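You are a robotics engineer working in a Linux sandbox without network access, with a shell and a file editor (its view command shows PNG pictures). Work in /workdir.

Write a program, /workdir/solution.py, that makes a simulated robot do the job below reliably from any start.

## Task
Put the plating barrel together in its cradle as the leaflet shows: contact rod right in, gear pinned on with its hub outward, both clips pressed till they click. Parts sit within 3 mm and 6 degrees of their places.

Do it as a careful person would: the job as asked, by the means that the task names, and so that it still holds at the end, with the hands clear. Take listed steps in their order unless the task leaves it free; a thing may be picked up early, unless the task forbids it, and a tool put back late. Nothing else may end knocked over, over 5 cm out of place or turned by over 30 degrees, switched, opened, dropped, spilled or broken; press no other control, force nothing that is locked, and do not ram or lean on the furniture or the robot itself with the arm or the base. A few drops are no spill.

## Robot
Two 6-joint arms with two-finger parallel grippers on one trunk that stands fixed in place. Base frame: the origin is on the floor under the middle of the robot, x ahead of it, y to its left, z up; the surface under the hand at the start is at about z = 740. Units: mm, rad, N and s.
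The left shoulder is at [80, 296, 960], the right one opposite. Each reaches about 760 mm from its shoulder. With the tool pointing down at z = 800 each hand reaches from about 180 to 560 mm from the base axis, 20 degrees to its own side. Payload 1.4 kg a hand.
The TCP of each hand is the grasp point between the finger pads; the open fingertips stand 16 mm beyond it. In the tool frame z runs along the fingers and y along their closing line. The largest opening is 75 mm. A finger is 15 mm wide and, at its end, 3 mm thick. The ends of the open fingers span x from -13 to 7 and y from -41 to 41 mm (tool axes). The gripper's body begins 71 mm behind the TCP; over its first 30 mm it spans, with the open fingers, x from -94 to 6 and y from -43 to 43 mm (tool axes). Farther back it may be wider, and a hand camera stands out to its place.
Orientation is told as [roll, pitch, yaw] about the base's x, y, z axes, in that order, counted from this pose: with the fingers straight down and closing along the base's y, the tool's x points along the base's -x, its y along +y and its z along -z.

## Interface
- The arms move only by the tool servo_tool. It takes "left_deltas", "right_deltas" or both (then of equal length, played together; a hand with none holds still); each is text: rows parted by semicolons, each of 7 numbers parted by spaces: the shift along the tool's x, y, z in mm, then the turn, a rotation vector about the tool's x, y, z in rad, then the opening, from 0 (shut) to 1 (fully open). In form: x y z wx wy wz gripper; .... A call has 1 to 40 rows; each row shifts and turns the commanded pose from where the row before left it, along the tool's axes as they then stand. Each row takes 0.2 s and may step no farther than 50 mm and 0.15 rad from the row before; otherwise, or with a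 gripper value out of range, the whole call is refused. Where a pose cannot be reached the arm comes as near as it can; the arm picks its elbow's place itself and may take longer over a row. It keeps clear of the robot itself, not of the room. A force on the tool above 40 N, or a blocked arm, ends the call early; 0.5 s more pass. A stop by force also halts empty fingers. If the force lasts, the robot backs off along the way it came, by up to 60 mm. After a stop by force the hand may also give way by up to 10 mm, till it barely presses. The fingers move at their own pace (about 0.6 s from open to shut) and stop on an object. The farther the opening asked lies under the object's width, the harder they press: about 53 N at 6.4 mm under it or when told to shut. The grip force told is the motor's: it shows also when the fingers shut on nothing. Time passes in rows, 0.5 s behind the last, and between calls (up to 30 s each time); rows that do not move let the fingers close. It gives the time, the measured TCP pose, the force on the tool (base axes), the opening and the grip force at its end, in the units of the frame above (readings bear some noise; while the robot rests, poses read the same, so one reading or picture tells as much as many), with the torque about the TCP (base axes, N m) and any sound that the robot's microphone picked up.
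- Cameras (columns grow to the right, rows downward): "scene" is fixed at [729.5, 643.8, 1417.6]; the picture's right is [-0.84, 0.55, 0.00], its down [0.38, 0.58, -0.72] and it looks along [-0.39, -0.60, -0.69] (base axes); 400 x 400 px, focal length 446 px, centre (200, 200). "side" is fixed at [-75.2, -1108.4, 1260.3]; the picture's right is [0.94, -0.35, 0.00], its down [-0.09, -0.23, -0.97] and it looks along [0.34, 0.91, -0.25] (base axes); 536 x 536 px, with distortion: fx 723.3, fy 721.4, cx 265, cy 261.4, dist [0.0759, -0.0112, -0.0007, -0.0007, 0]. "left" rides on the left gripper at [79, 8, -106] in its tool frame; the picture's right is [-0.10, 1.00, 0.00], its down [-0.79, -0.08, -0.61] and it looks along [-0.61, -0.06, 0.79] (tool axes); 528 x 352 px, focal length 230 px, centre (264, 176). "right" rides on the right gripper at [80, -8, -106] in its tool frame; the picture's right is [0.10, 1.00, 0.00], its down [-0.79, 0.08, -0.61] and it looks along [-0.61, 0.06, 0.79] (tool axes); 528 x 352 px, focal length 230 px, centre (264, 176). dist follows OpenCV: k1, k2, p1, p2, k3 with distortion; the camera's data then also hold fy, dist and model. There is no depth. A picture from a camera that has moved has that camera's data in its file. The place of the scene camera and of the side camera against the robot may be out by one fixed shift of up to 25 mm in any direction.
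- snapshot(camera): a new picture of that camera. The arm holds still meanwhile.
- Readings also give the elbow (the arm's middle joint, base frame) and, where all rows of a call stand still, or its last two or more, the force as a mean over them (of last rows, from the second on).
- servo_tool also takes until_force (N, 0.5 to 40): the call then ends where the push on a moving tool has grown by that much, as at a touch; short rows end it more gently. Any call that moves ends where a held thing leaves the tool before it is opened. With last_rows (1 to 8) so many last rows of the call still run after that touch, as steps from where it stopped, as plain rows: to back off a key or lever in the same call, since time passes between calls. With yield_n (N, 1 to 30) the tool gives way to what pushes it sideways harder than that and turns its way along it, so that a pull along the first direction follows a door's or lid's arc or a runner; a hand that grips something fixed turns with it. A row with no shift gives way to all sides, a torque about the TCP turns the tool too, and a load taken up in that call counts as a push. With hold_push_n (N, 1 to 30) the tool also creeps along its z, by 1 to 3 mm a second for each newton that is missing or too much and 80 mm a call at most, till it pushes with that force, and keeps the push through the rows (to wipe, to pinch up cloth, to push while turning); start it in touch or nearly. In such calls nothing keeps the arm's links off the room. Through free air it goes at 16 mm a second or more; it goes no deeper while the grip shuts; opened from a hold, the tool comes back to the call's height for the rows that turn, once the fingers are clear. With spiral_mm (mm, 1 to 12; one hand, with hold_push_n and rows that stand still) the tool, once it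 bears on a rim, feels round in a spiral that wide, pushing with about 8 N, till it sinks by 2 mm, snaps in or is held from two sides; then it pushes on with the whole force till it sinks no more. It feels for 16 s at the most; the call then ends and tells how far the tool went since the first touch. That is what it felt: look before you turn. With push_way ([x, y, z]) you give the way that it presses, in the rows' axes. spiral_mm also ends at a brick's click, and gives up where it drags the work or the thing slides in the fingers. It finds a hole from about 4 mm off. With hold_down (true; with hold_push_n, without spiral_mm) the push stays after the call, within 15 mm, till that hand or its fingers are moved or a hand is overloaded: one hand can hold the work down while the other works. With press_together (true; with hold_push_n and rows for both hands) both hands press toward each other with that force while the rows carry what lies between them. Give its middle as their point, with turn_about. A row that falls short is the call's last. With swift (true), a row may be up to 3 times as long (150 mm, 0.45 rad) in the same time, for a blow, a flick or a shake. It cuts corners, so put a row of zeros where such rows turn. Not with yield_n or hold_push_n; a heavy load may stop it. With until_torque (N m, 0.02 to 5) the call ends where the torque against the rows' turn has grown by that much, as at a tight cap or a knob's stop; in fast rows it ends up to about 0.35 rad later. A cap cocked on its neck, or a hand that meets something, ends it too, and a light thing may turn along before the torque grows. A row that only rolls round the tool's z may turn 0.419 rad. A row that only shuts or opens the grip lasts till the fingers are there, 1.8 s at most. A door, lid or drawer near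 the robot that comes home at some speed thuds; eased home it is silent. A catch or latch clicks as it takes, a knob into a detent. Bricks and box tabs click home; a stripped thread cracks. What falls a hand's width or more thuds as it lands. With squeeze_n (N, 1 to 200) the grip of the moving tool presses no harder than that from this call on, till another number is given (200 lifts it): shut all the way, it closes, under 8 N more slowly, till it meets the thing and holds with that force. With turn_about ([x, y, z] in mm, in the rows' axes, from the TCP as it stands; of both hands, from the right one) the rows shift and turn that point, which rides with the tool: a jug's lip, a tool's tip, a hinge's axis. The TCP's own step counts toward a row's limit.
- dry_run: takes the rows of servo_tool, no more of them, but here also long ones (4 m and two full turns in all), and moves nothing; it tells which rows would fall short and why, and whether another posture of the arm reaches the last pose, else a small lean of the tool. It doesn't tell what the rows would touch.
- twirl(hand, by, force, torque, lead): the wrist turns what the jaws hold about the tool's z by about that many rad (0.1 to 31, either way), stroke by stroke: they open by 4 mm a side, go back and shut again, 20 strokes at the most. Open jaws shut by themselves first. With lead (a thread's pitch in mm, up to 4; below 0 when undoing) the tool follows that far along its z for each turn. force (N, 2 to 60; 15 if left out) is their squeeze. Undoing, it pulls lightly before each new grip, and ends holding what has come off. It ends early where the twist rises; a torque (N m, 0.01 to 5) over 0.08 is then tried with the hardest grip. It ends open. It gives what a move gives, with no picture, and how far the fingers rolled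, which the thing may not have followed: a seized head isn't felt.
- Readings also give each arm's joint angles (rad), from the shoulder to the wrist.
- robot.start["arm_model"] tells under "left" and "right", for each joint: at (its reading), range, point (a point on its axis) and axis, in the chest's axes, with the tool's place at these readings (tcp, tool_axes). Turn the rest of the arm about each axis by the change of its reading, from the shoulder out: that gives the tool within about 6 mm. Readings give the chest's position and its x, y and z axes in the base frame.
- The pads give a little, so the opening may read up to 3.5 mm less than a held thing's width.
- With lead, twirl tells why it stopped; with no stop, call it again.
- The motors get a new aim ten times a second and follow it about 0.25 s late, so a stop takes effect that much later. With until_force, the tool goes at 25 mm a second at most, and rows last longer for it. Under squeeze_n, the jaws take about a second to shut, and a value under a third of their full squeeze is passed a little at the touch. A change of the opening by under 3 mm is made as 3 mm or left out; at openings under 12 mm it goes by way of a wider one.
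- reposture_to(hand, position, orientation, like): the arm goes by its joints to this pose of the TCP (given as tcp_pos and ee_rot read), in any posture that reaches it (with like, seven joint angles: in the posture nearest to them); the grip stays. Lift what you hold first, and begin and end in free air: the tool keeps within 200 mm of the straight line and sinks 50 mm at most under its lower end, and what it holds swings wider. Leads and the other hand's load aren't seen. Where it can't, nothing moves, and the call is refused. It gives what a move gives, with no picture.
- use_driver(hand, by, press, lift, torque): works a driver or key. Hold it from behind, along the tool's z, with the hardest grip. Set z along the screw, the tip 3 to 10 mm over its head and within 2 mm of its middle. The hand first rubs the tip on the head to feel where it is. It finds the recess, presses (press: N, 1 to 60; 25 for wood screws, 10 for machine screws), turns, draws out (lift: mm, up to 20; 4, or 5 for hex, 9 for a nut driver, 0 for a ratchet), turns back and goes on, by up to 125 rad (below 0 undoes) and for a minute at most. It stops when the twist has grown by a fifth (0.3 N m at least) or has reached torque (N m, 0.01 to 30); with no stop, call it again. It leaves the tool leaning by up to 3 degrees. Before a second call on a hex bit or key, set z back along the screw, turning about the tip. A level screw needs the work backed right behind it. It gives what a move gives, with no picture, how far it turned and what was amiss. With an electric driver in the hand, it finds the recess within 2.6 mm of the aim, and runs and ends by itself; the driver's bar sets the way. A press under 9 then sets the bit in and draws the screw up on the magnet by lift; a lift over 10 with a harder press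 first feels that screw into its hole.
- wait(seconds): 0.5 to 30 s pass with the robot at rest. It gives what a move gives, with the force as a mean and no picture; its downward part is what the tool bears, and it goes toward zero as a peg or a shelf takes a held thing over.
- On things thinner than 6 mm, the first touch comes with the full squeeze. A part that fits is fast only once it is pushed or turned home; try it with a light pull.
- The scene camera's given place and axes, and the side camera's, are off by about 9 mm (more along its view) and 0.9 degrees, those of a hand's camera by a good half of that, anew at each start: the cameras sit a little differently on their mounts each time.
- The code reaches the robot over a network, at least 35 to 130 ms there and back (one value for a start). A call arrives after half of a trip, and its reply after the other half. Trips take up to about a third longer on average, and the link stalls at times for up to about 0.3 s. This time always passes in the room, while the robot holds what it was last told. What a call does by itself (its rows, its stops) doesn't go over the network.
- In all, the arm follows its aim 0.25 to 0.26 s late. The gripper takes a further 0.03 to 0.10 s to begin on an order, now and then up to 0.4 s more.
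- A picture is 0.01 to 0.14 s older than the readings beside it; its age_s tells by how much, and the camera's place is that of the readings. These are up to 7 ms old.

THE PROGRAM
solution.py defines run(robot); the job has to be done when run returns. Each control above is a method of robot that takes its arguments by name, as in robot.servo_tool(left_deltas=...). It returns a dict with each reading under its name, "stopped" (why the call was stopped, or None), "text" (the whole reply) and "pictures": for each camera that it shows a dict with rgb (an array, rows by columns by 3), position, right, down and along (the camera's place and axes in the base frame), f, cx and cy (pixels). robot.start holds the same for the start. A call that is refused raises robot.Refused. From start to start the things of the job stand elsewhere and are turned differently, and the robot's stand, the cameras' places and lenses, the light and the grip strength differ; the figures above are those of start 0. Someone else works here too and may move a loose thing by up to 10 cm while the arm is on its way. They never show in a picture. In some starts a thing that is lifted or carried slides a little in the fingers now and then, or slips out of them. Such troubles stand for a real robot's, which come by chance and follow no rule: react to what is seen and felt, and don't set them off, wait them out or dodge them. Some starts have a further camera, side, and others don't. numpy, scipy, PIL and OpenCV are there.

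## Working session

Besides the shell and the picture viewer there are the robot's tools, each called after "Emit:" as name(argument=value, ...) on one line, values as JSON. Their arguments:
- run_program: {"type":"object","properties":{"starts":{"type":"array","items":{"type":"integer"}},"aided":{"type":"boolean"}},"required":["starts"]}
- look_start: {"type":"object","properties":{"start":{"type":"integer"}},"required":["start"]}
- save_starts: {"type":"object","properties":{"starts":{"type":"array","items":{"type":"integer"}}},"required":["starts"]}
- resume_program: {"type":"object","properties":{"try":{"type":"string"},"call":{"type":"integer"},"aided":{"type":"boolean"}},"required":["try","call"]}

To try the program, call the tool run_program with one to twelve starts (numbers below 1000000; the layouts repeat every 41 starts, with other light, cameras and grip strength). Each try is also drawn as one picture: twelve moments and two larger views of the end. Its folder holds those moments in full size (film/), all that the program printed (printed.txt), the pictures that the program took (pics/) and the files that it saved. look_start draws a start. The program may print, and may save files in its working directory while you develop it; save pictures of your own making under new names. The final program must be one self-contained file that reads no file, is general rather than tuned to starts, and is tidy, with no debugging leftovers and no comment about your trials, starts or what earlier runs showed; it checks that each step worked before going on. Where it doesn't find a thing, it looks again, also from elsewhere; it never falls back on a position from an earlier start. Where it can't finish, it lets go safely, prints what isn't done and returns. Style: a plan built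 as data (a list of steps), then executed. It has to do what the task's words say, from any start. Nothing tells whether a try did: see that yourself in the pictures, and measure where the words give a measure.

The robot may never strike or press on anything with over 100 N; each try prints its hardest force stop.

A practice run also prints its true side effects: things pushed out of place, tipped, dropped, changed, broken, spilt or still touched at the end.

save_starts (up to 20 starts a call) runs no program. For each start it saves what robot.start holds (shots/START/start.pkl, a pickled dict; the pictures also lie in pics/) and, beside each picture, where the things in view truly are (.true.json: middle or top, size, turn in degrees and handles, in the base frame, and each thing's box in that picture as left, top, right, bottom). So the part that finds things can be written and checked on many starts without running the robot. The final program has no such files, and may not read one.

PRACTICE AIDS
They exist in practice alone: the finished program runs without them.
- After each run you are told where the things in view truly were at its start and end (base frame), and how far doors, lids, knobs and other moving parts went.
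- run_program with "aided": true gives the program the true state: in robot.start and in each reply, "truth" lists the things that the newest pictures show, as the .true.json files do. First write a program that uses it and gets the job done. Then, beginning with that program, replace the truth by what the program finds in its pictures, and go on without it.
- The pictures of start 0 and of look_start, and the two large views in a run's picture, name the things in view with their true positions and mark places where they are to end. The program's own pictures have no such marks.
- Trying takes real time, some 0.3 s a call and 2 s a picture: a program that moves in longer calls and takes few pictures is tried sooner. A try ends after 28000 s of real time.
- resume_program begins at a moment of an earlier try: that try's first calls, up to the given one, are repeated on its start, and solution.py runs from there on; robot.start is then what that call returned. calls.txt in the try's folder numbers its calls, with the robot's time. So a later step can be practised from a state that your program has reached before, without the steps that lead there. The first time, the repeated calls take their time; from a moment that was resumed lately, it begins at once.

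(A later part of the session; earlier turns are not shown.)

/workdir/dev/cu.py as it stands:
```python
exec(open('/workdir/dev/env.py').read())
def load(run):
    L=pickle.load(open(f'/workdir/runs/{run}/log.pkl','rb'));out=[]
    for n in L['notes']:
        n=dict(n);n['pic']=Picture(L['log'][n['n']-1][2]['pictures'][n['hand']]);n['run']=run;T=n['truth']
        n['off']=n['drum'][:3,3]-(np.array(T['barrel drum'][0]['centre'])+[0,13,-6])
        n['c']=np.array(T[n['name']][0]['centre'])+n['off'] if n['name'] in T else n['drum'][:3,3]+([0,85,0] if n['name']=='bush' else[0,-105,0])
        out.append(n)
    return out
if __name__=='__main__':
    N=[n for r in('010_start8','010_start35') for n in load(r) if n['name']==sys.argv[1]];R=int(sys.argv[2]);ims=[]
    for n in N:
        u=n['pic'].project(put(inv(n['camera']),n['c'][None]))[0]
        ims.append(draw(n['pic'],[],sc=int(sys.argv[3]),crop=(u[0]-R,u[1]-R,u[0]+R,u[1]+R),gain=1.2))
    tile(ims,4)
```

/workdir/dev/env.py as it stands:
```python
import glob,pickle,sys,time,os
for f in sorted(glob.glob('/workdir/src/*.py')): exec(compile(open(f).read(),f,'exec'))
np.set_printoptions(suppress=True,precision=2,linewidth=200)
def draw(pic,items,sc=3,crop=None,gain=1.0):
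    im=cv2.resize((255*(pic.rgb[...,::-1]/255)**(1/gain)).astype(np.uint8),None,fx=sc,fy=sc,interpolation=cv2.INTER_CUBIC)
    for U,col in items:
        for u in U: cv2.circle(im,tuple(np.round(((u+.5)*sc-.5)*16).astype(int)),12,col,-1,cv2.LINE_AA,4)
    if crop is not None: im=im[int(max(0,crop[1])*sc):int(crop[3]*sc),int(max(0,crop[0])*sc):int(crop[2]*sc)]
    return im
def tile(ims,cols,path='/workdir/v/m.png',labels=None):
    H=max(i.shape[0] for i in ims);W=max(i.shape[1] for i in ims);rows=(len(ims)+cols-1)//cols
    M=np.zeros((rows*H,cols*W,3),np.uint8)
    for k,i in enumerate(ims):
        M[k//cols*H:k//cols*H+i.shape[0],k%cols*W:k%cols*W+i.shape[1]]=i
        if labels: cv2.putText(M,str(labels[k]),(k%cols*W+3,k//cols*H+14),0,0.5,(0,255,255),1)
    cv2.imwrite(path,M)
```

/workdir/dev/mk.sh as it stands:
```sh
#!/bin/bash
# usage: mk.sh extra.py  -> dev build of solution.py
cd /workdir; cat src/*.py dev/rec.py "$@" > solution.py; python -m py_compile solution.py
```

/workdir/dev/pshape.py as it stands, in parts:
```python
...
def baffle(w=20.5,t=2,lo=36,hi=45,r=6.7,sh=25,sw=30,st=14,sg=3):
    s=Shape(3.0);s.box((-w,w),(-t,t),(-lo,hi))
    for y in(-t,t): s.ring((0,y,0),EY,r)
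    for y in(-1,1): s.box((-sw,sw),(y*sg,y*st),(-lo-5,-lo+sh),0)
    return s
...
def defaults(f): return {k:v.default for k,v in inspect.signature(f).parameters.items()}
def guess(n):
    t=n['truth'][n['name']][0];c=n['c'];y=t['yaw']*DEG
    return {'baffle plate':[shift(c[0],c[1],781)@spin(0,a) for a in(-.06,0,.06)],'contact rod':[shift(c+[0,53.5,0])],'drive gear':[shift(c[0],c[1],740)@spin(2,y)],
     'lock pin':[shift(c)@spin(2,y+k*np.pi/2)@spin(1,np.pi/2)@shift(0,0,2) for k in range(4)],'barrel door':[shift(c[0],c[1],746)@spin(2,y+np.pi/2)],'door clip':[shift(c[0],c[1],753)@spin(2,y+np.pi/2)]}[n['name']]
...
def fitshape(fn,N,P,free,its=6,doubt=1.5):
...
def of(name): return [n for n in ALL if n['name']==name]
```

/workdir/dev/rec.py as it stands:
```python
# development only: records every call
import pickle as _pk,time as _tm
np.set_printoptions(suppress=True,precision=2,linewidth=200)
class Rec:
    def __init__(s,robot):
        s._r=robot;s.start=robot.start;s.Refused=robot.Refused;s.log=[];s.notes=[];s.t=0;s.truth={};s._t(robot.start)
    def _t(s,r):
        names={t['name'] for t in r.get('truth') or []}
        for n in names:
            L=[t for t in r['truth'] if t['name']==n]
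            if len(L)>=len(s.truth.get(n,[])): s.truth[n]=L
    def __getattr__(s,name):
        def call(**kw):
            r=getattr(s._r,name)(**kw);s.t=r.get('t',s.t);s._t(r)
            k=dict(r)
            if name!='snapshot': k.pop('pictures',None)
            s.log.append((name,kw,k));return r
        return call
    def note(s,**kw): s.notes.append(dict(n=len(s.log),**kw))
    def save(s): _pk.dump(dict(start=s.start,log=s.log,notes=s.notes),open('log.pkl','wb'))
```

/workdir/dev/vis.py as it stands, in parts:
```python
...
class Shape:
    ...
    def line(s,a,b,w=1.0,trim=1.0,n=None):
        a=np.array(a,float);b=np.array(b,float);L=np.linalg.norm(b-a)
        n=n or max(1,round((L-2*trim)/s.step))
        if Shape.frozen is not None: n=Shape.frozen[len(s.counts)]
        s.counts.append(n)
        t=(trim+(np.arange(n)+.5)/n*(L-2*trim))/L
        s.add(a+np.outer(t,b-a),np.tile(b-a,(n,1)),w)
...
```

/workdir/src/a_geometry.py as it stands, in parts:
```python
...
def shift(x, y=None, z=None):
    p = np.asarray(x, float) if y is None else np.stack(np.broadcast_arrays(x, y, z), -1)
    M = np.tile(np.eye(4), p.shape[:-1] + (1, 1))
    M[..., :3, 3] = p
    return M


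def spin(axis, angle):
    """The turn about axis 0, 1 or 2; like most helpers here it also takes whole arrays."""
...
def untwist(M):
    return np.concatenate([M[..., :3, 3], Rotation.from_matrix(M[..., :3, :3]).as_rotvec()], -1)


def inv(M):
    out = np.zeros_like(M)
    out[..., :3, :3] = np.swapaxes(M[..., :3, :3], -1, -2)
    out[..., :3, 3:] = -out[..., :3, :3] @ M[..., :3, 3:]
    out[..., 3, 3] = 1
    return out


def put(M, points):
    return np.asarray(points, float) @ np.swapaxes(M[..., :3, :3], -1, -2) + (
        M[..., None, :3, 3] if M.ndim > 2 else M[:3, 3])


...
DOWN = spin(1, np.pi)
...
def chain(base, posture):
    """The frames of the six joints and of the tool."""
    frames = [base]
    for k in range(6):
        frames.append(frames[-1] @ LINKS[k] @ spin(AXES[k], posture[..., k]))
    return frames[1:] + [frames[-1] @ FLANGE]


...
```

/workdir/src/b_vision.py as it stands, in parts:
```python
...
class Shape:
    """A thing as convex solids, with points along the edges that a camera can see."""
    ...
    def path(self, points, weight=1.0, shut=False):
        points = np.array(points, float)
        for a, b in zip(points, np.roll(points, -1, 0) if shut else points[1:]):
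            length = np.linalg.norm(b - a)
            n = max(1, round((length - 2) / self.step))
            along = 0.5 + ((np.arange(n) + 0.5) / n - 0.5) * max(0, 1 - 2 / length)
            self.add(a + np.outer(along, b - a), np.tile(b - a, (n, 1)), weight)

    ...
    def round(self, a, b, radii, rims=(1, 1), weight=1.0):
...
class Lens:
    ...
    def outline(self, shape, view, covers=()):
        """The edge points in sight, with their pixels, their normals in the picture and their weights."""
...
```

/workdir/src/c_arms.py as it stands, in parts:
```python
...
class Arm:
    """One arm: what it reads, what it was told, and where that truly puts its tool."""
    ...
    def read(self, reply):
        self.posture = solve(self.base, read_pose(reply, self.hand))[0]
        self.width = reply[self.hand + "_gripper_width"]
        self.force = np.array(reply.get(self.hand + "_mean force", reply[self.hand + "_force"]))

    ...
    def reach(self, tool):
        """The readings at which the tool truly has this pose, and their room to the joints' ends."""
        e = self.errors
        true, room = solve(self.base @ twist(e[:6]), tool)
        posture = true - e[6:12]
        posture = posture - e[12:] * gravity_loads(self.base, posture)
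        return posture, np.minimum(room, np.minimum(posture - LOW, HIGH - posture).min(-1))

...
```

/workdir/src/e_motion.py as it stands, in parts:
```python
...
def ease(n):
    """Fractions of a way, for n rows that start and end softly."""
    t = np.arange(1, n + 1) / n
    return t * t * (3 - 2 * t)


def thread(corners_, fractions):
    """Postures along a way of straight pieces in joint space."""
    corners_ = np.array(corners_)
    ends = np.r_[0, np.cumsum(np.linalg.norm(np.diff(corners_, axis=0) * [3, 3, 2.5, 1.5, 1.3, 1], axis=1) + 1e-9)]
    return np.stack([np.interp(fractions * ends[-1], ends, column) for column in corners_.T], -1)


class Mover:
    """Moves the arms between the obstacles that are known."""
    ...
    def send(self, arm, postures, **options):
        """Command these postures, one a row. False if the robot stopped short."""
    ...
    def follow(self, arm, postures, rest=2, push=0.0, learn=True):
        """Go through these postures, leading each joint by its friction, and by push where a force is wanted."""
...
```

View /workdir/v/m.png

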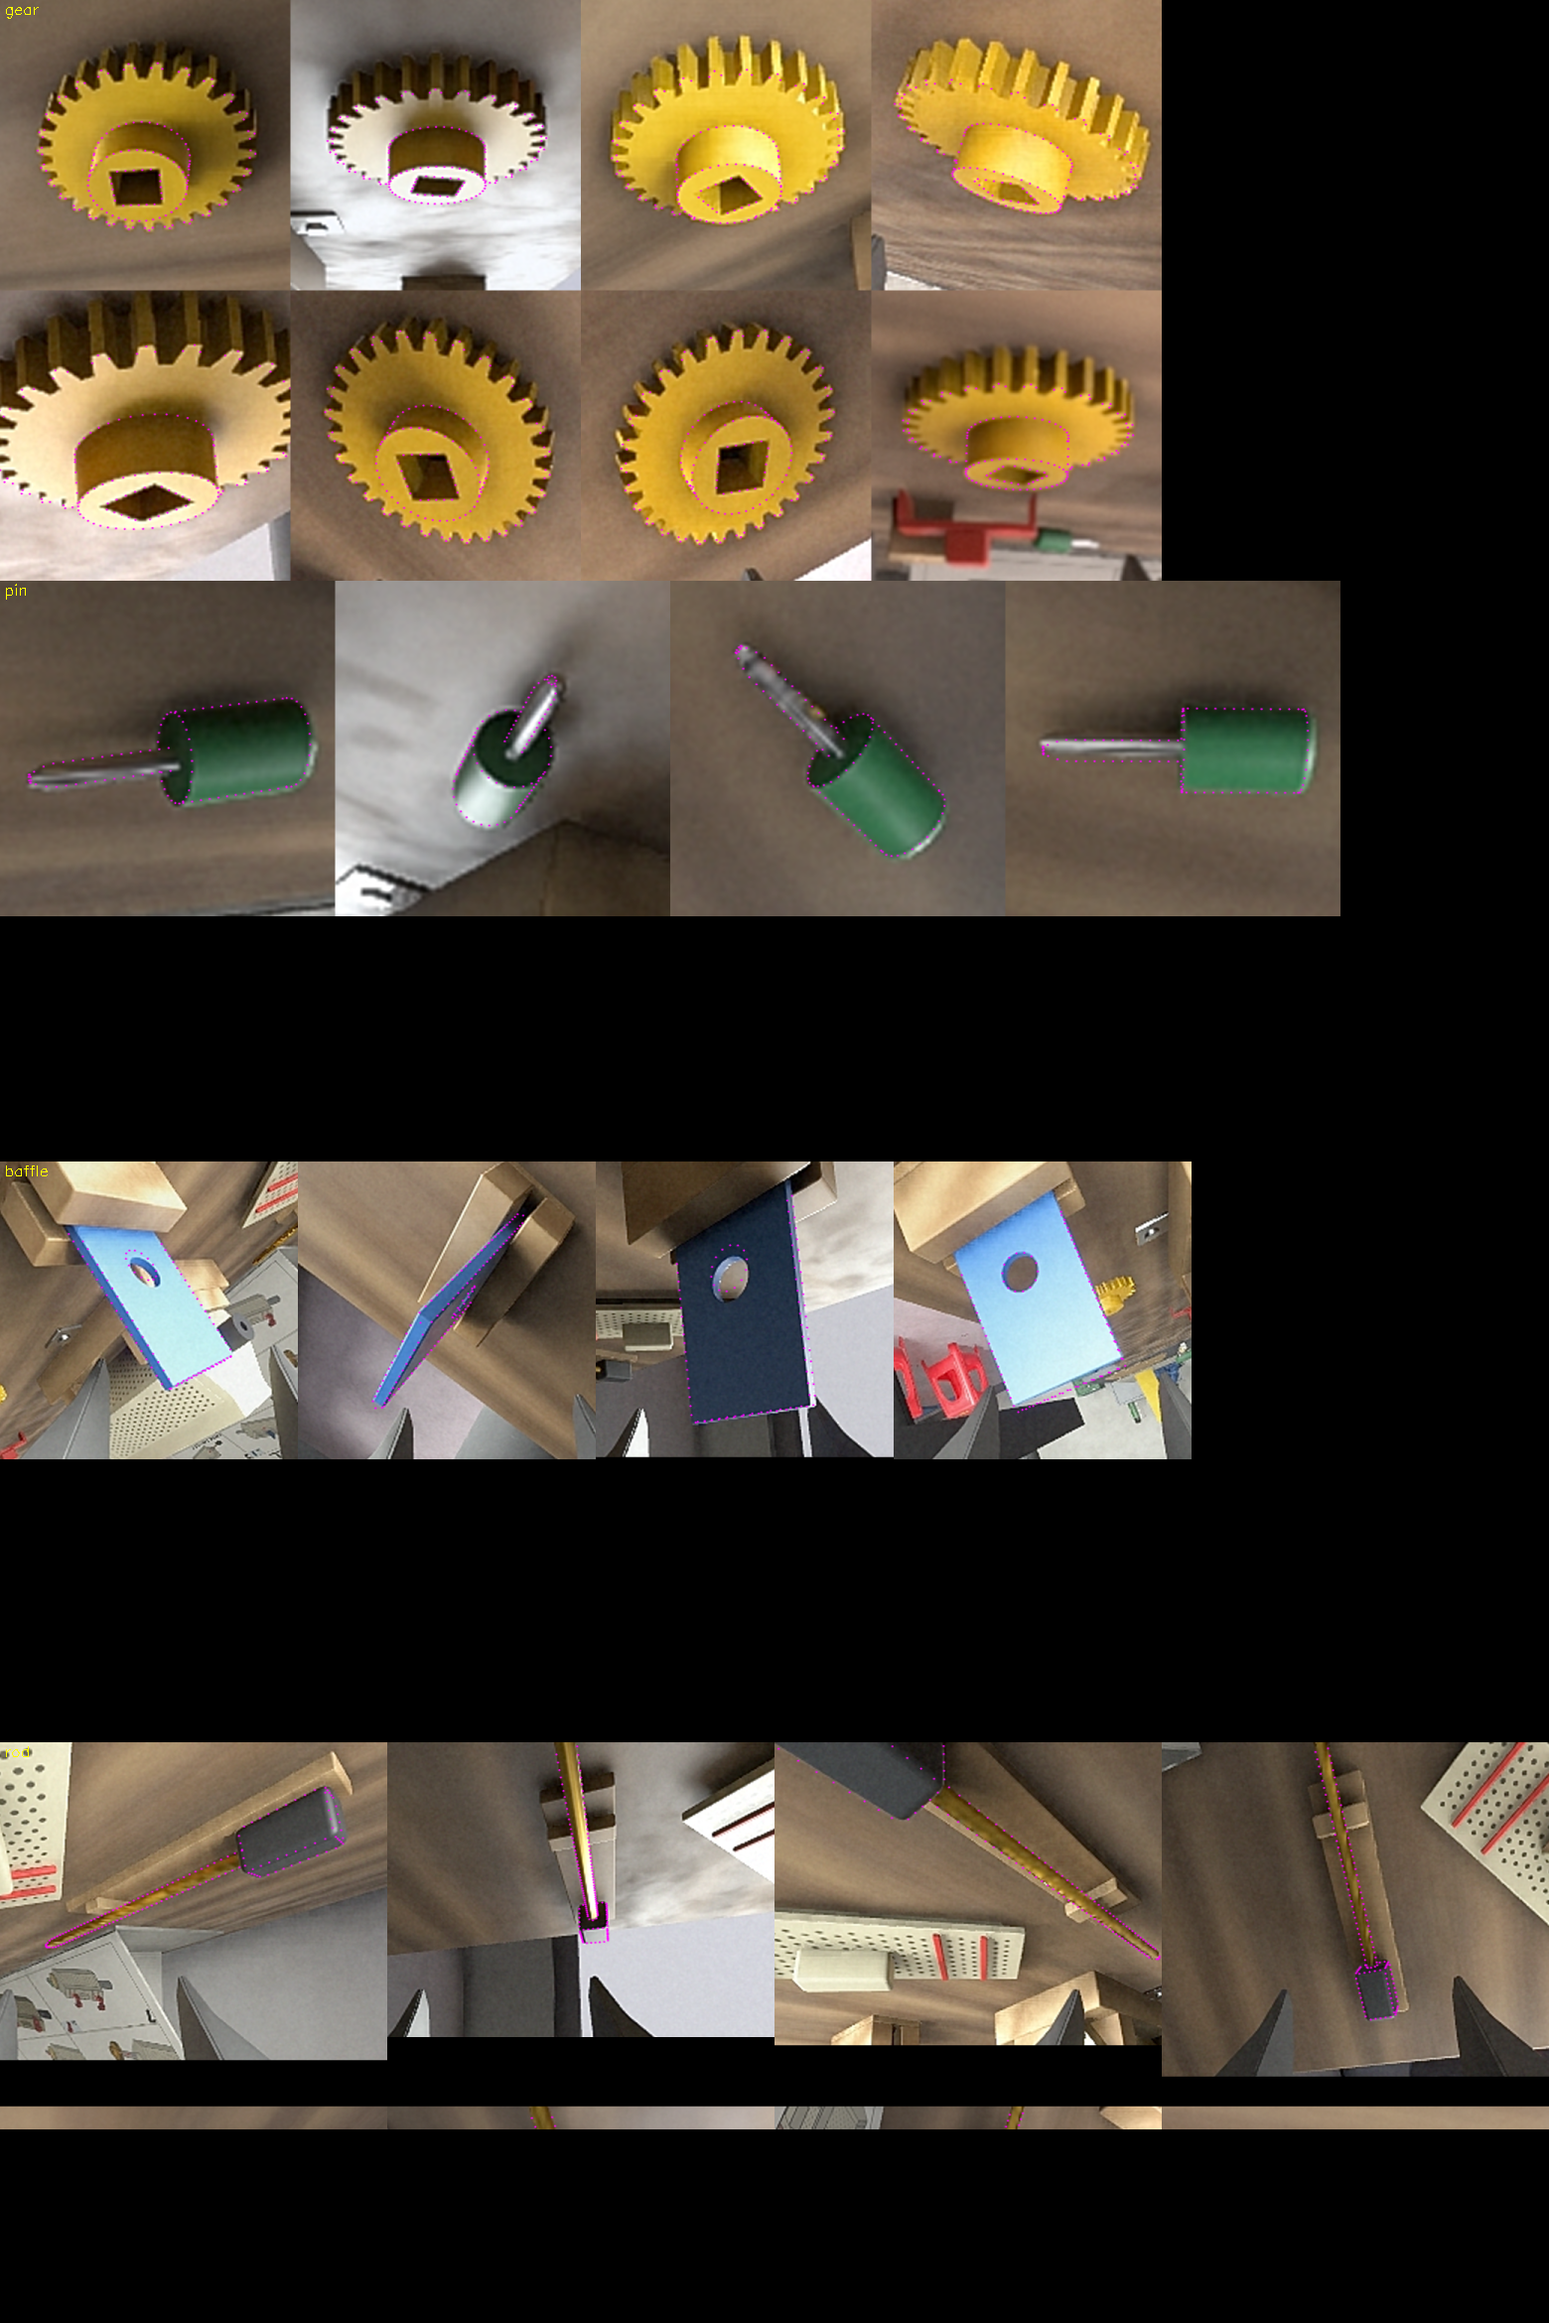

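```bash
cd /workdir; cat > dev/t11.py <<'E'
exec(open('/workdir/dev/pshape.py').read())
_g=guess
def guess(n): return [g@shift(0,0,4) for g in _g(n)] if n['name']=='baffle plate' else _g(n)
P,N=fitshape(baffle,of('baffle plate'),dict(defaults(baffle),lo=40,hi=40.5,r=6.5,w=20.3,t=1.8),'w t hi r'.split(),8)
for n in N[::2]: print('   ',untwist(shift(-n['c'])@n['camera']@n['view'])*[1,1,1,57,57,57])
ims=[]
def sh(S,N,R,sc):
    for n in N:
        px=n['pic'].outline(S,n['view'],n['cov'])[1];u=(px.min(0)+px.max(0))/2
        ims.append(draw(n['pic'],[(px,(255,0,255))],sc,(u[0]-R,u[1]-R,u[0]+R,u[1]+R),1.2))
sh(baffle(**P),[N[i] for i in(0,2,3)],80,3)
def gear(R=28.5,r=24.8,d=8,hr=13,H=18,b=6.4,w0=1.8,w1=.8):
    s=Shape(2.0);s.round((0,0,0),(0,0,d),(r,r),(0,0),0);s.round((0,0,d),(0,0,H),(hr,hr),(0.5,1))
    s.path([(-b,-b,H),(b,-b,H),(b,b,H),(-b,b,H)],1,True)
    o=np.vstack([put(spin(2,2*np.pi*k/28),[(r,-w0,d),(R,-w1,d),(R,w1,d),(r,w0,d)]) for k in range(28)]);s.path(o,.5,True)
    return s
P,N=fitshape(gear,of('drive gear'),defaults(gear),'R r hr H b w0 w1'.split(),8)
for n in N[::2]: print('   ',untwist(shift(-n['c'])@n['camera']@n['view'])*[1,1,1,57,57,57])
sh(gear(**P),[N[i] for i in(0,4,6)],60,4);tile(ims,3)
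E
python dev/t11.py
```

```text
{'w': 20.17, 't': 1.677, 'lo': 40.0, 'hi': 40.326, 'r': 6.429, 'sh': 25.0, 'sw': 30.0, 'st': 14.0, 'sg': 3.0}
sd [0.06 0.02 0.13 1.5 ] q [0.67 0.56 0.65 0.59 0.66 0.71 0.78 0.58 0.73 0.55 0.62 0.83]
    [-0.13  0.79  0.79  0.16 -0.09 -0.32]
    [-0.2   0.73  0.88  0.51 -0.08 -0.26]
    [-1.86  2.11  0.51  0.48  0.43 -0.7 ]
    [-0.71  1.11  1.67  0.07  0.24 -0.5 ]
    [ 1.63  3.66  1.42  0.1   0.17 -0.86]
    [ 0.07  2.96  1.97  0.36  0.65 -1.25]
{'R': 29.039, 'r': 25.001, 'd': 8.0, 'hr': 12.998, 'H': 17.984, 'b': 6.379, 'w0': 1.892, 'w1': 0.872}
sd [0.08 0.14 0.04 0.04 0.04 1.07 1.04] q [0.7  0.74 0.71 0.61 0.76 0.65 0.68 0.63 0.78 0.63 0.76]
    [ -1.87   2.61  -8.79   0.21   0.26 -11.54]
    [ -2.43   1.22  -8.59  -0.22   0.06 -11.5 ]
    [ -1.71   0.22  -9.65   0.42  -0.19 151.1 ]
    [ -1.91   0.31  -9.74   0.27   0.11 151.32]
    [  -3.6    -1.32   -8.91   -0.24    0.58 -105.9 ]
    [  -2.79   -0.56   -8.64    0.04    0.47 -105.6 ]
```

View /workdir/v/m.png

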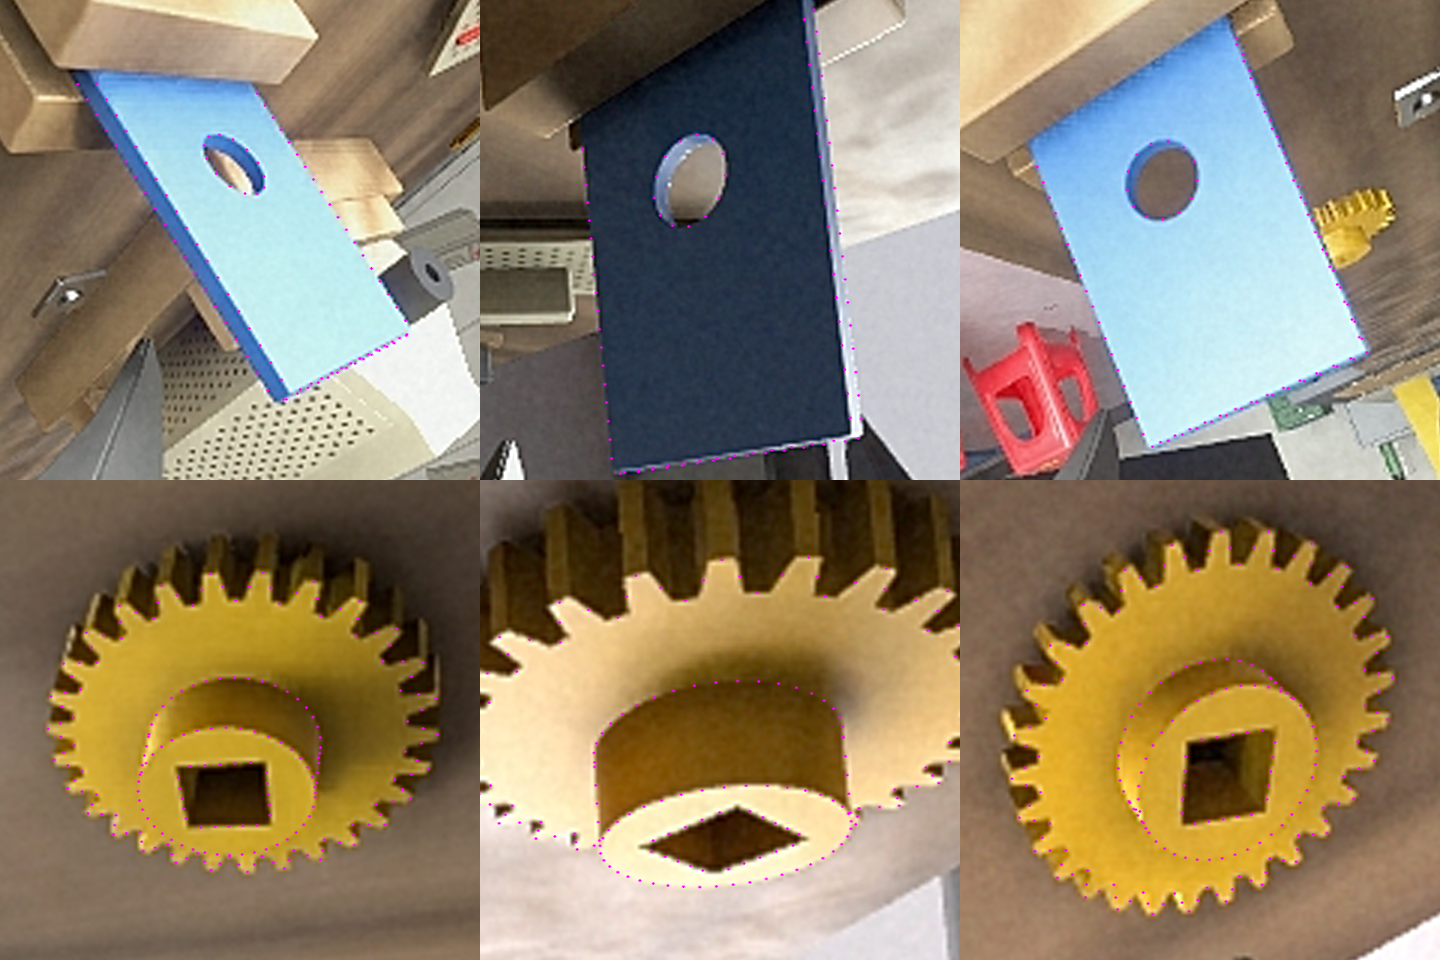

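```bash
cd /workdir; cat > dev/x3.py <<'E'
def run(robot):
    R=Rec(robot);C=Mover(R);out={}
    try:
        for h,G in(('right',shift(480,-90,900)@spin(2,np.pi/2)@spin(1,-.9)@DOWN),('left',shift(480,100,920)@spin(1,-.2)@DOWN)):
            arm=C.arms[h];arm.friction*=0;arm.friction+=1e-9;q=arm.reach(G)[0]
            C.follow(arm,thread([arm.posture,q],ease(25)),learn=False);rec=[]
            step=np.array([1,1,1,2,2,2])/1000
            if h=='right':
                for sg in [1]*10+[-1]*22+[1]*22:
                    C.send(arm,np.array([arm.told+sg*step]*2));r=R.log[-1][2]
                    rec.append(np.r_[arm.told,arm.posture,(np.array(r[h+'_joint angles'])[[0,1,3,4,5,6]]-[0,0,np.pi/2,np.pi/2,np.pi/2,0])*[1,1,1,1,-1,-1]])
            else:
                for sg in [1,1,1,-1,-1,-1,-1,-1,-1,1,1,1,1,1,1]:
                    for k in range(3):
                        C.send(arm,np.array([arm.told+sg*step*4*(k==0)]*1));r=R.log[-1][2]
                        rec.append(np.r_[arm.told,arm.posture,(np.array(r[h+'_joint angles'])[[0,1,3,4,5,6]]-[0,0,np.pi/2,np.pi/2,np.pi/2,0])*[1,1,1,1,-1,-1]])
            R.note(hand=h,rec=np.array(rec))
            C.follow(arm,thread([arm.posture,arm.home],ease(25)),learn=False)
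    finally: R.save()
E
dev/mk.sh dev/x3.py; python -c "import matplotlib; print(matplotlib.__version__)"
```

```text
Traceback (most recent call last):
  File "<string>", line 1, in <module>
    import matplotlib; print(matplotlib.__version__)
    ^^^^^^^^^^^^^^^^^
ModuleNotFoundError: No module named 'matplotlib'
```

Emit:
run_program(starts=[8,9], aided=true)

```text
start 8: the program ran to its end; ended at 118 s after 103 calls; force stops 0; side effects: none; picture: runs/011_start8/film.png
truly, at the start (base frame, mm): baffle plate middle [325.0, 180.0, 785.0], turned -90.0 degrees; contact rod middle [545.0, 223.0, 755.0], turned 90.0 degrees; drive gear middle [333.0, -32.0, 749.0], turned -11.0 degrees; lock pin middle [520.0, -61.0, 746.0], turned -168.0 degrees; barrel door middle [441.0, 247.0, 753.0], turned -52.0 degrees; door clip middle [291.0, -123.0, 755.0], turned 12.0 degrees; door clip middle [426.0, -236.0, 755.0], turned -84.0 degrees; barrel drum middle [445.0, 37.0, 814.0], turned -90.0 degrees
truly, at the end (base frame, mm): baffle plate middle [325.0, 180.0, 785.0], turned -90.0 degrees; contact rod middle [545.0, 223.0, 755.0], turned 90.0 degrees; drive gear middle [333.0, -32.0, 749.0], turned -11.0 degrees; lock pin middle [520.0, -61.0, 746.0], turned -168.0 degrees; barrel door middle [441.0, 247.0, 753.0], turned -52.0 degrees; door clip middle [291.0, -123.0, 755.0], turned 12.0 degrees; door clip middle [426.0, -236.0, 755.0], turned -84.0 degrees; barrel drum middle [445.0, 37.0, 814.0], turned -90.0 degrees

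start 9: the program ran to its end; ended at 116 s after 103 calls; force stops 0; side effects: none; picture: runs/011_start9/film.png
truly, at the start (base frame, mm): baffle plate middle [425.0, 130.0, 785.0], turned -90.0 degrees; contact rod middle [645.0, 174.0, 755.0], turned 90.0 degrees; drive gear middle [527.0, -185.0, 749.0], turned -105.0 degrees; lock pin middle [671.0, -115.0, 746.0], turned -11.0 degrees; barrel door middle [415.0, -75.0, 753.0], turned 148.0 degrees; door clip middle [616.0, -182.0, 755.0], turned 16.0 degrees; door clip middle [504.0, -295.0, 755.0], turned 174.0 degrees; barrel drum middle [545.0, -13.0, 814.0], turned -90.0 degrees
truly, at the end (base frame, mm): baffle plate middle [425.0, 130.0, 785.0], turned -90.0 degrees; contact rod middle [645.0, 174.0, 755.0], turned 90.0 degrees; drive gear middle [527.0, -185.0, 749.0], turned -105.0 degrees; lock pin middle [671.0, -115.0, 746.0], turned -11.0 degrees; barrel door middle [415.0, -75.0, 753.0], turned 148.0 degrees; door clip middle [616.0, -182.0, 755.0], turned 16.0 degrees; door clip middle [504.0, -295.0, 755.0], turned 174.0 degrees; barrel drum middle [545.0, -13.0, 814.0], turned -90.0 degrees
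```

```bash
cd /workdir; cat > dev/t12.py <<'E'
exec(open('/workdir/dev/env.py').read())
ims=[]
for run in sys.argv[1:]:
  for n in pickle.load(open(run+'/log.pkl','rb'))['notes']:
    r=n['rec']*1000
    for j in range(6):
        im=np.full((230,300,3),255,np.uint8);c=r[:,j].mean();s=min(100/np.abs(r[:,j]-c).max(),8)
        for k in range(-30,31,5): cv2.line(im,(0,int(115-k*s)),(300,int(115-k*s)),(225,225,225),1)
        for col,o in(((0,0,0),0),((0,0,255),6),((255,0,0),12)):
            cv2.polylines(im,[np.c_[np.linspace(5,295,len(r)),115-(r[:,j+o]-c)*s].astype(np.int32)],False,col,1,cv2.LINE_AA)
        ims.append(im)
tile(ims,6)
E
python dev/t12.py runs/011_start8 runs/011_start9
```

```text
(no output)
```

View /workdir/v/m.png

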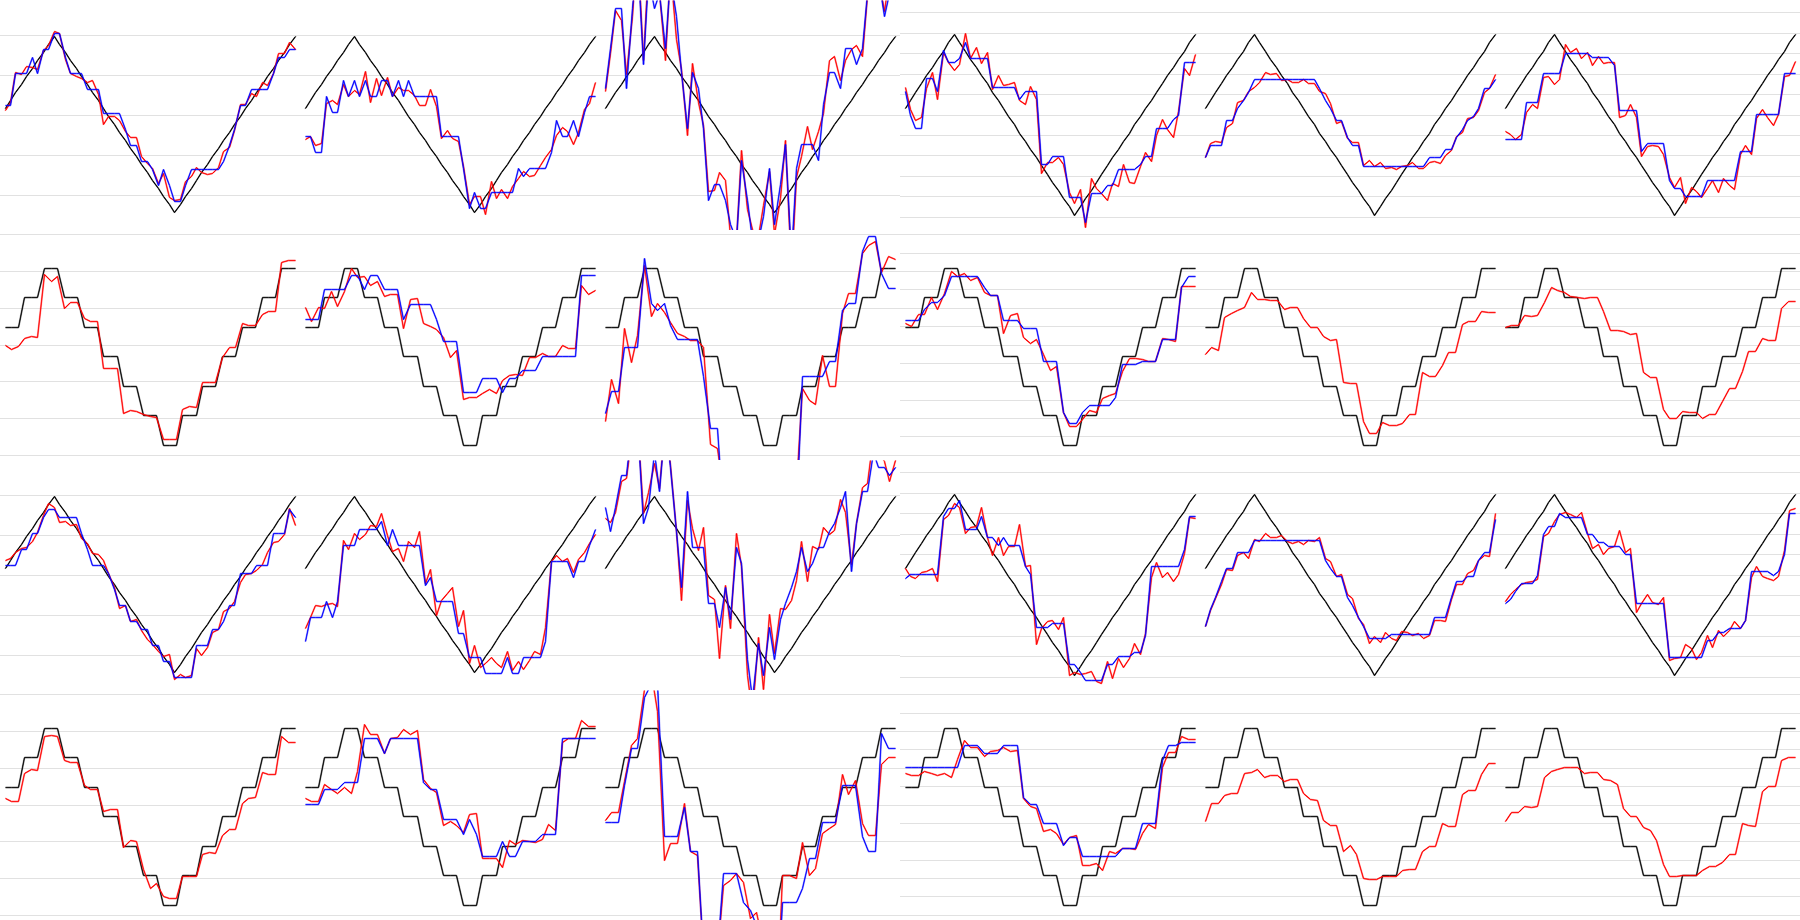

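```bash
cd /workdir; cat > dev/t12.py <<'E'
exec(open('/workdir/dev/env.py').read())
ims=[]
for run in sys.argv[1:]:
  L=pickle.load(open(run+'/log.pkl','rb'))
  for n in L['notes']:
    r=n['rec'];A=Arm(n['hand'],L['start']);T=chain(A.base,r[:,:6])[-1];P=chain(A.base,r[:,6:12])[-1]
    e=P[:,:3,3]-T[:,:3,3];print(e.mean(0),e.std(0),np.diff(e,axis=0).std(0),untwist(inv(T)@P)[:,3:].std(0)*57)
    for j in range(3):
        im=np.full((200,400,3),255,np.uint8);c=T[:,j,3].mean();s=min(80/np.abs(T[:,j,3]-c).max(),20)
        for k in range(-30,31,1): cv2.line(im,(0,int(100-k*s)),(400,int(100-k*s)),(225,225,225),1)
        for col,o in(((0,0,0),T),((0,0,255),P)):
            cv2.polylines(im,[np.c_[np.linspace(5,395,len(r)),100-(o[:,j,3]-c)*s].astype(np.int32)],False,col,1,cv2.LINE_AA)
        ims.append(im)
tile(ims,3)
E
python dev/t12.py runs/011_start8 runs/011_start9
```

```text
[-0.13 -0.19  0.16] [1.09 1.42 0.88] [1.04 0.55 1.06] [0.44 0.42 0.3 ]
[ 0.19 -0.75  0.26] [0.85 1.51 1.32] [0.73 0.74 0.98] [0.56 0.3  0.45]
[-0.   -0.81 -0.33] [1.35 1.12 1.04] [0.96 0.43 0.92] [0.48 0.36 0.22]
[ 0.   -0.93  0.35] [1.04 1.77 1.74] [0.69 0.77 0.86] [0.62 0.43 0.49]
```

View /workdir/v/m.png

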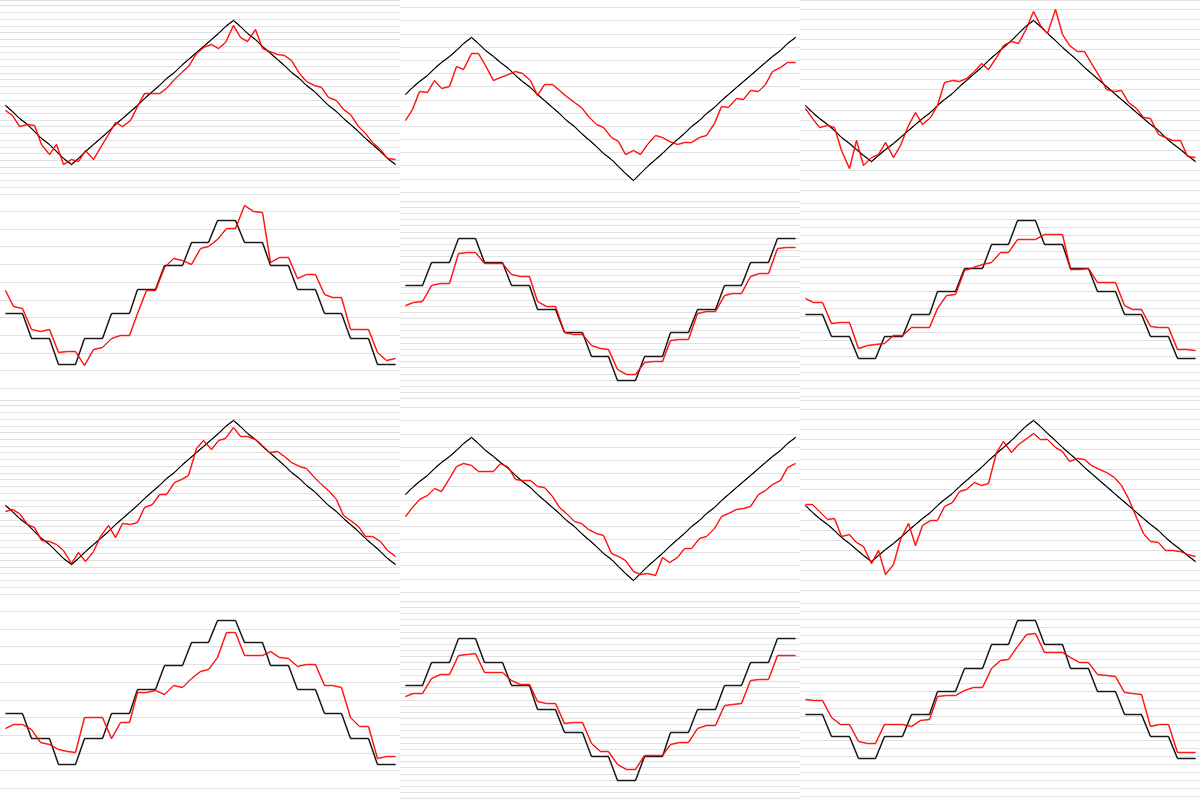

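```bash
cd /workdir; cat > dev/t13.py <<'E'
exec(open('/workdir/dev/env.py').read())
def tints(rgb):
    r,g,b=np.log(cv2.GaussianBlur(rgb,(0,0),0.6)+8).transpose(2,0,1);warm,sun=r-g,g-b
    return dict(red=np.minimum(warm-0.33,warm-1.6*sun-0.3),yellow=np.minimum(sun-0.45,sun-1.3*warm-0.25),green=np.minimum(-warm-0.16,sun-0.05),blue=np.minimum(-warm-0.08,np.minimum(-sun-0.03,-warm-sun-0.3)))
ims=[]
for s,h in((0,'left'),(1,'right'),(5,'right'),(14,'left'),(22,'right'),(27,'right'),(31,'left'),(38,'right')):
    im=pickle.load(open(f'/workdir/shots/{s}/start.pkl','rb'))['pictures'][h]['rgb'];T=tints(im.astype(np.float32));o=(im[...,::-1].mean(2,keepdims=True)*.5*np.ones(3)).astype(np.uint8)
    for k,c in zip(T,((0,0,255),(0,255,255),(0,255,0),(255,100,0))): o[T[k]>0]=c
    ims+=[im[...,::-1],o]
tile(ims,4)
E
python dev/t13.py
```

```text
(no output)
```

View /workdir/v/m.png

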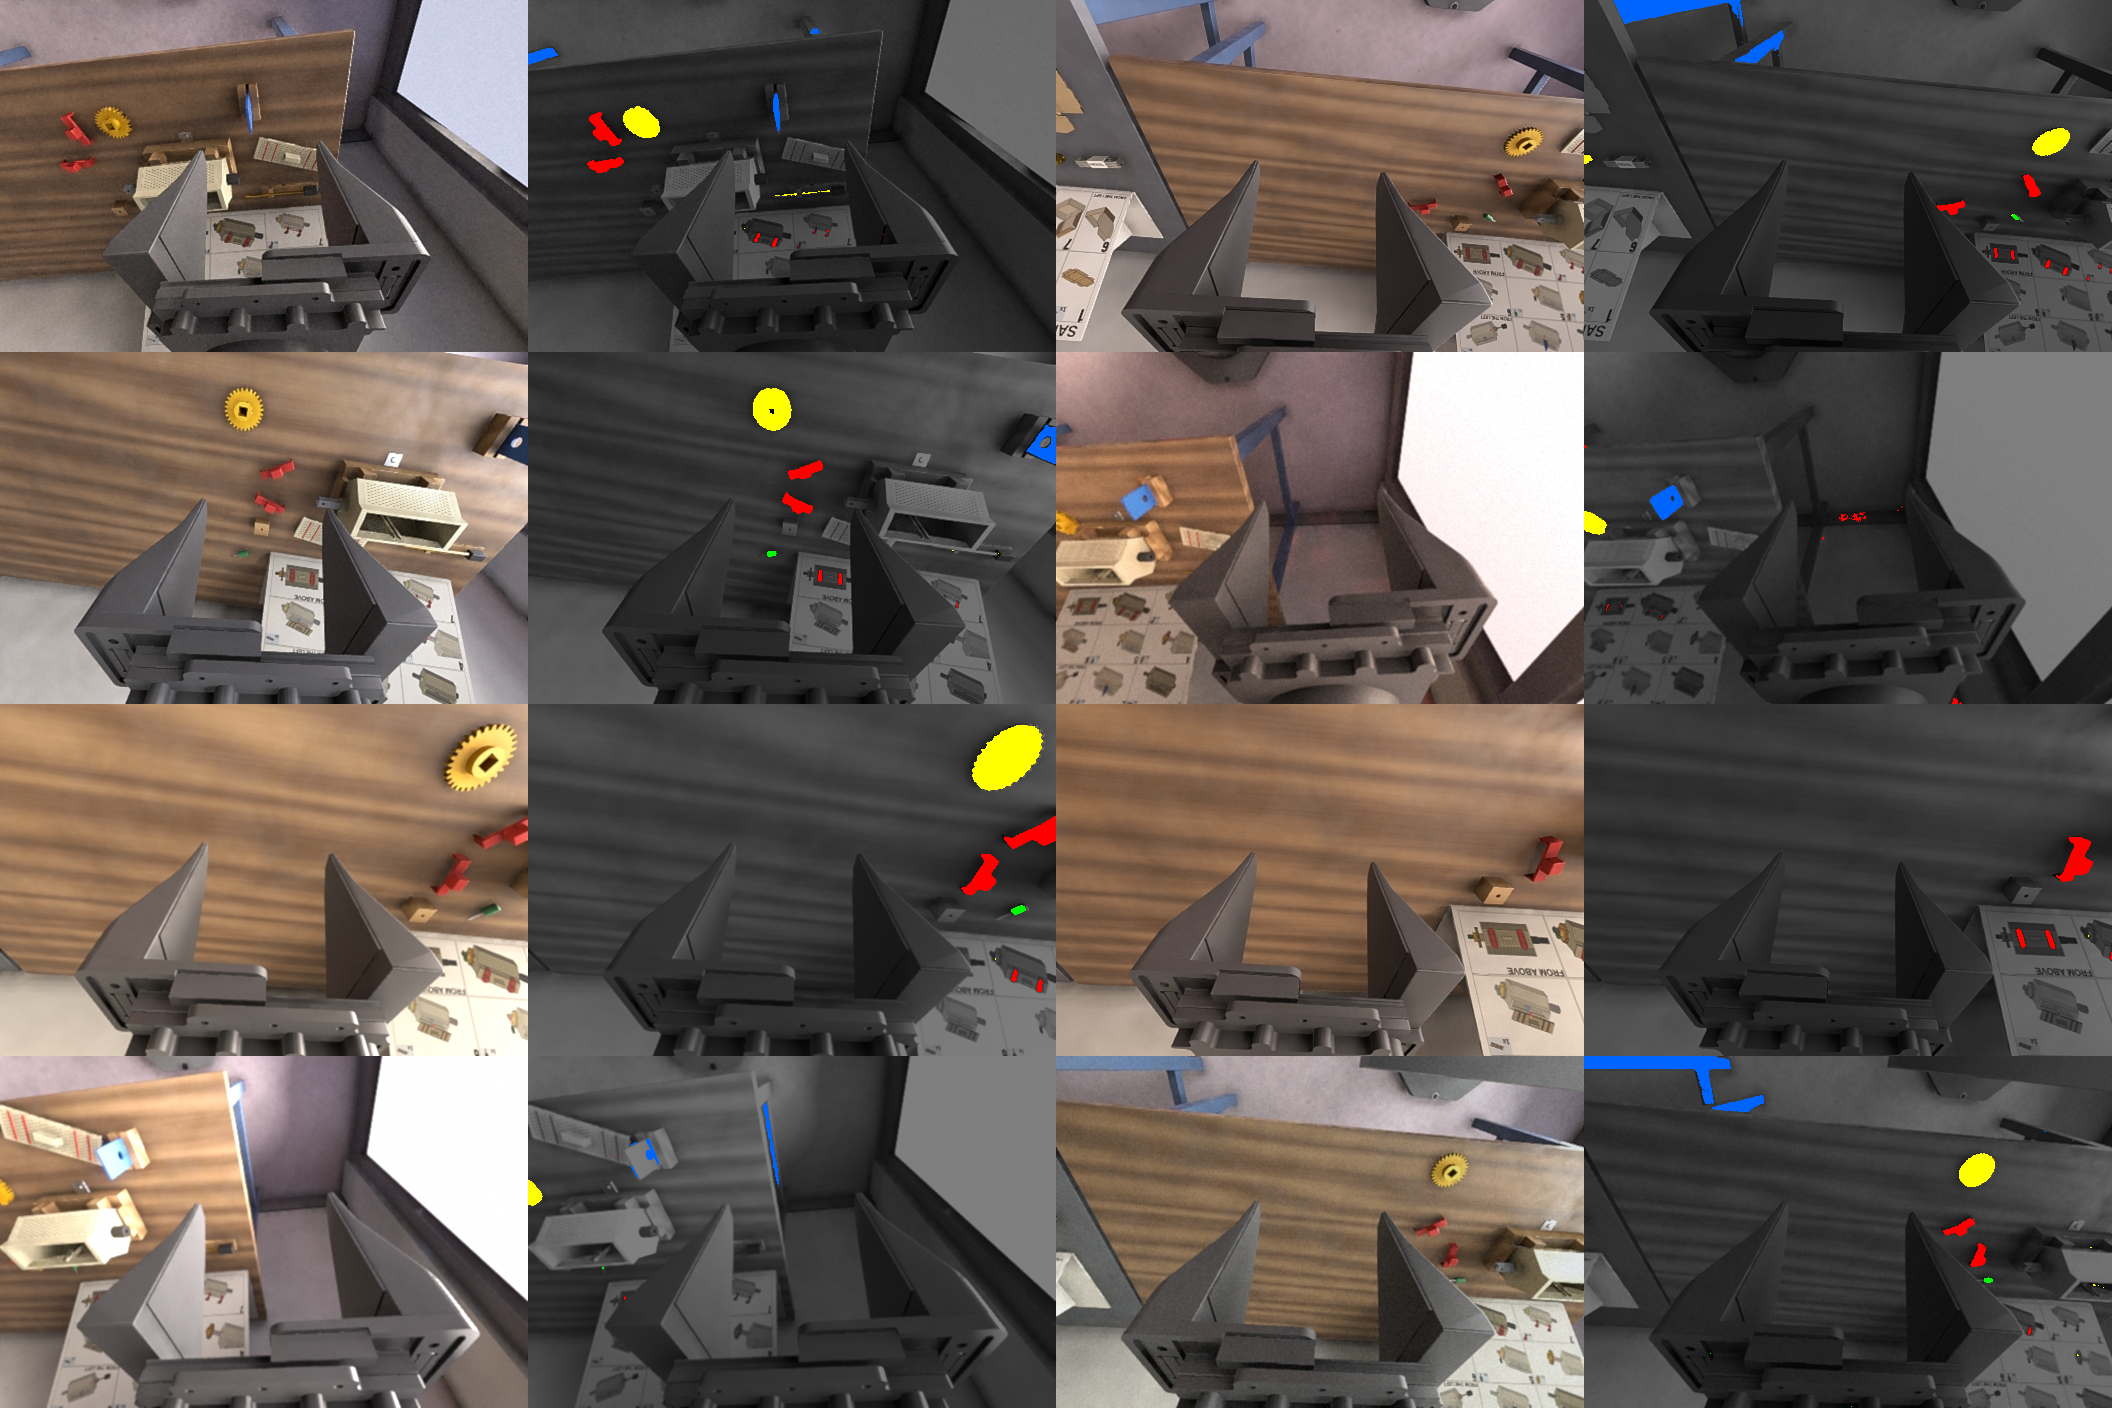

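```bash
cd /workdir; cat > dev/t13.py <<'E'
exec(open('/workdir/dev/cu.py').read().split("if __name__")[0])
def tints(rgb):
    r,g,b=np.log(cv2.GaussianBlur(rgb,(0,0),0.8)+8).transpose(2,0,1);warm,sun=r-g,g-b
    wood=(np.abs(warm-0.3)<0.18)&(np.abs(sun-0.3)<0.2)&(np.abs(warm-sun)<0.17)
    w0,s0=np.median(warm[wood]),np.median(sun[wood]);print(np.array([w0,s0,wood.mean()]),end=' ')
    return dict(cream=np.minimum(np.minimum(0.5*w0-warm,sun-warm-(s0-w0)-0.06),np.minimum(0.33-sun,warm+0.12)),red=np.minimum(warm-0.33,warm-1.6*sun-0.3),yellow=np.minimum(sun-0.45,sun-1.3*warm-0.25),green=np.minimum(-warm-0.16,sun-0.05),blue=np.minimum(-warm-0.08,np.minimum(-sun+0.0,-warm-sun-0.2)))
ims=[];I=[pickle.load(open(f'/workdir/shots/{s}/start.pkl','rb'))['pictures'][h]['rgb'] for s,h in((0,'left'),(5,'right'),(14,'left'),(31,'left'),(9,'right'),(12,'left'))]
N=[n for r in('010_start8','010_start35','010_start9') for n in load(r) if n['name']=='barrel door'];I+=[N[k]['pic'].rgb.astype(np.uint8) for k in(0,2,3,5,8,10)]
for im in I:
    T=tints(im.astype(np.float32));o=(im[...,::-1].mean(2,keepdims=True)*.5*np.ones(3)).astype(np.uint8)
    for k,c in zip(T,((255,0,255),(0,0,255),(0,255,255),(0,255,0),(255,100,0))): o[T[k]>0]=c
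    ims+=[cv2.resize(x,None,fx=.6,fy=.6,interpolation=cv2.INTER_AREA) for x in(im[...,::-1].copy(),o)]
tile(ims,6)
E
python dev/t13.py
```

```text
[0.25 0.23 0.29] [0.21 0.2  0.48] [0.21 0.24 0.23] [0.24 0.26 0.2 ] [0.26 0.22 0.31] [0.23 0.19 0.14] [0.18 0.26 0.23] [0.18 0.25 0.3 ] [0.18 0.24 0.18] [0.18 0.22 0.27] [0.19 0.19 0.14] [0.2  0.2  0.35] 
```

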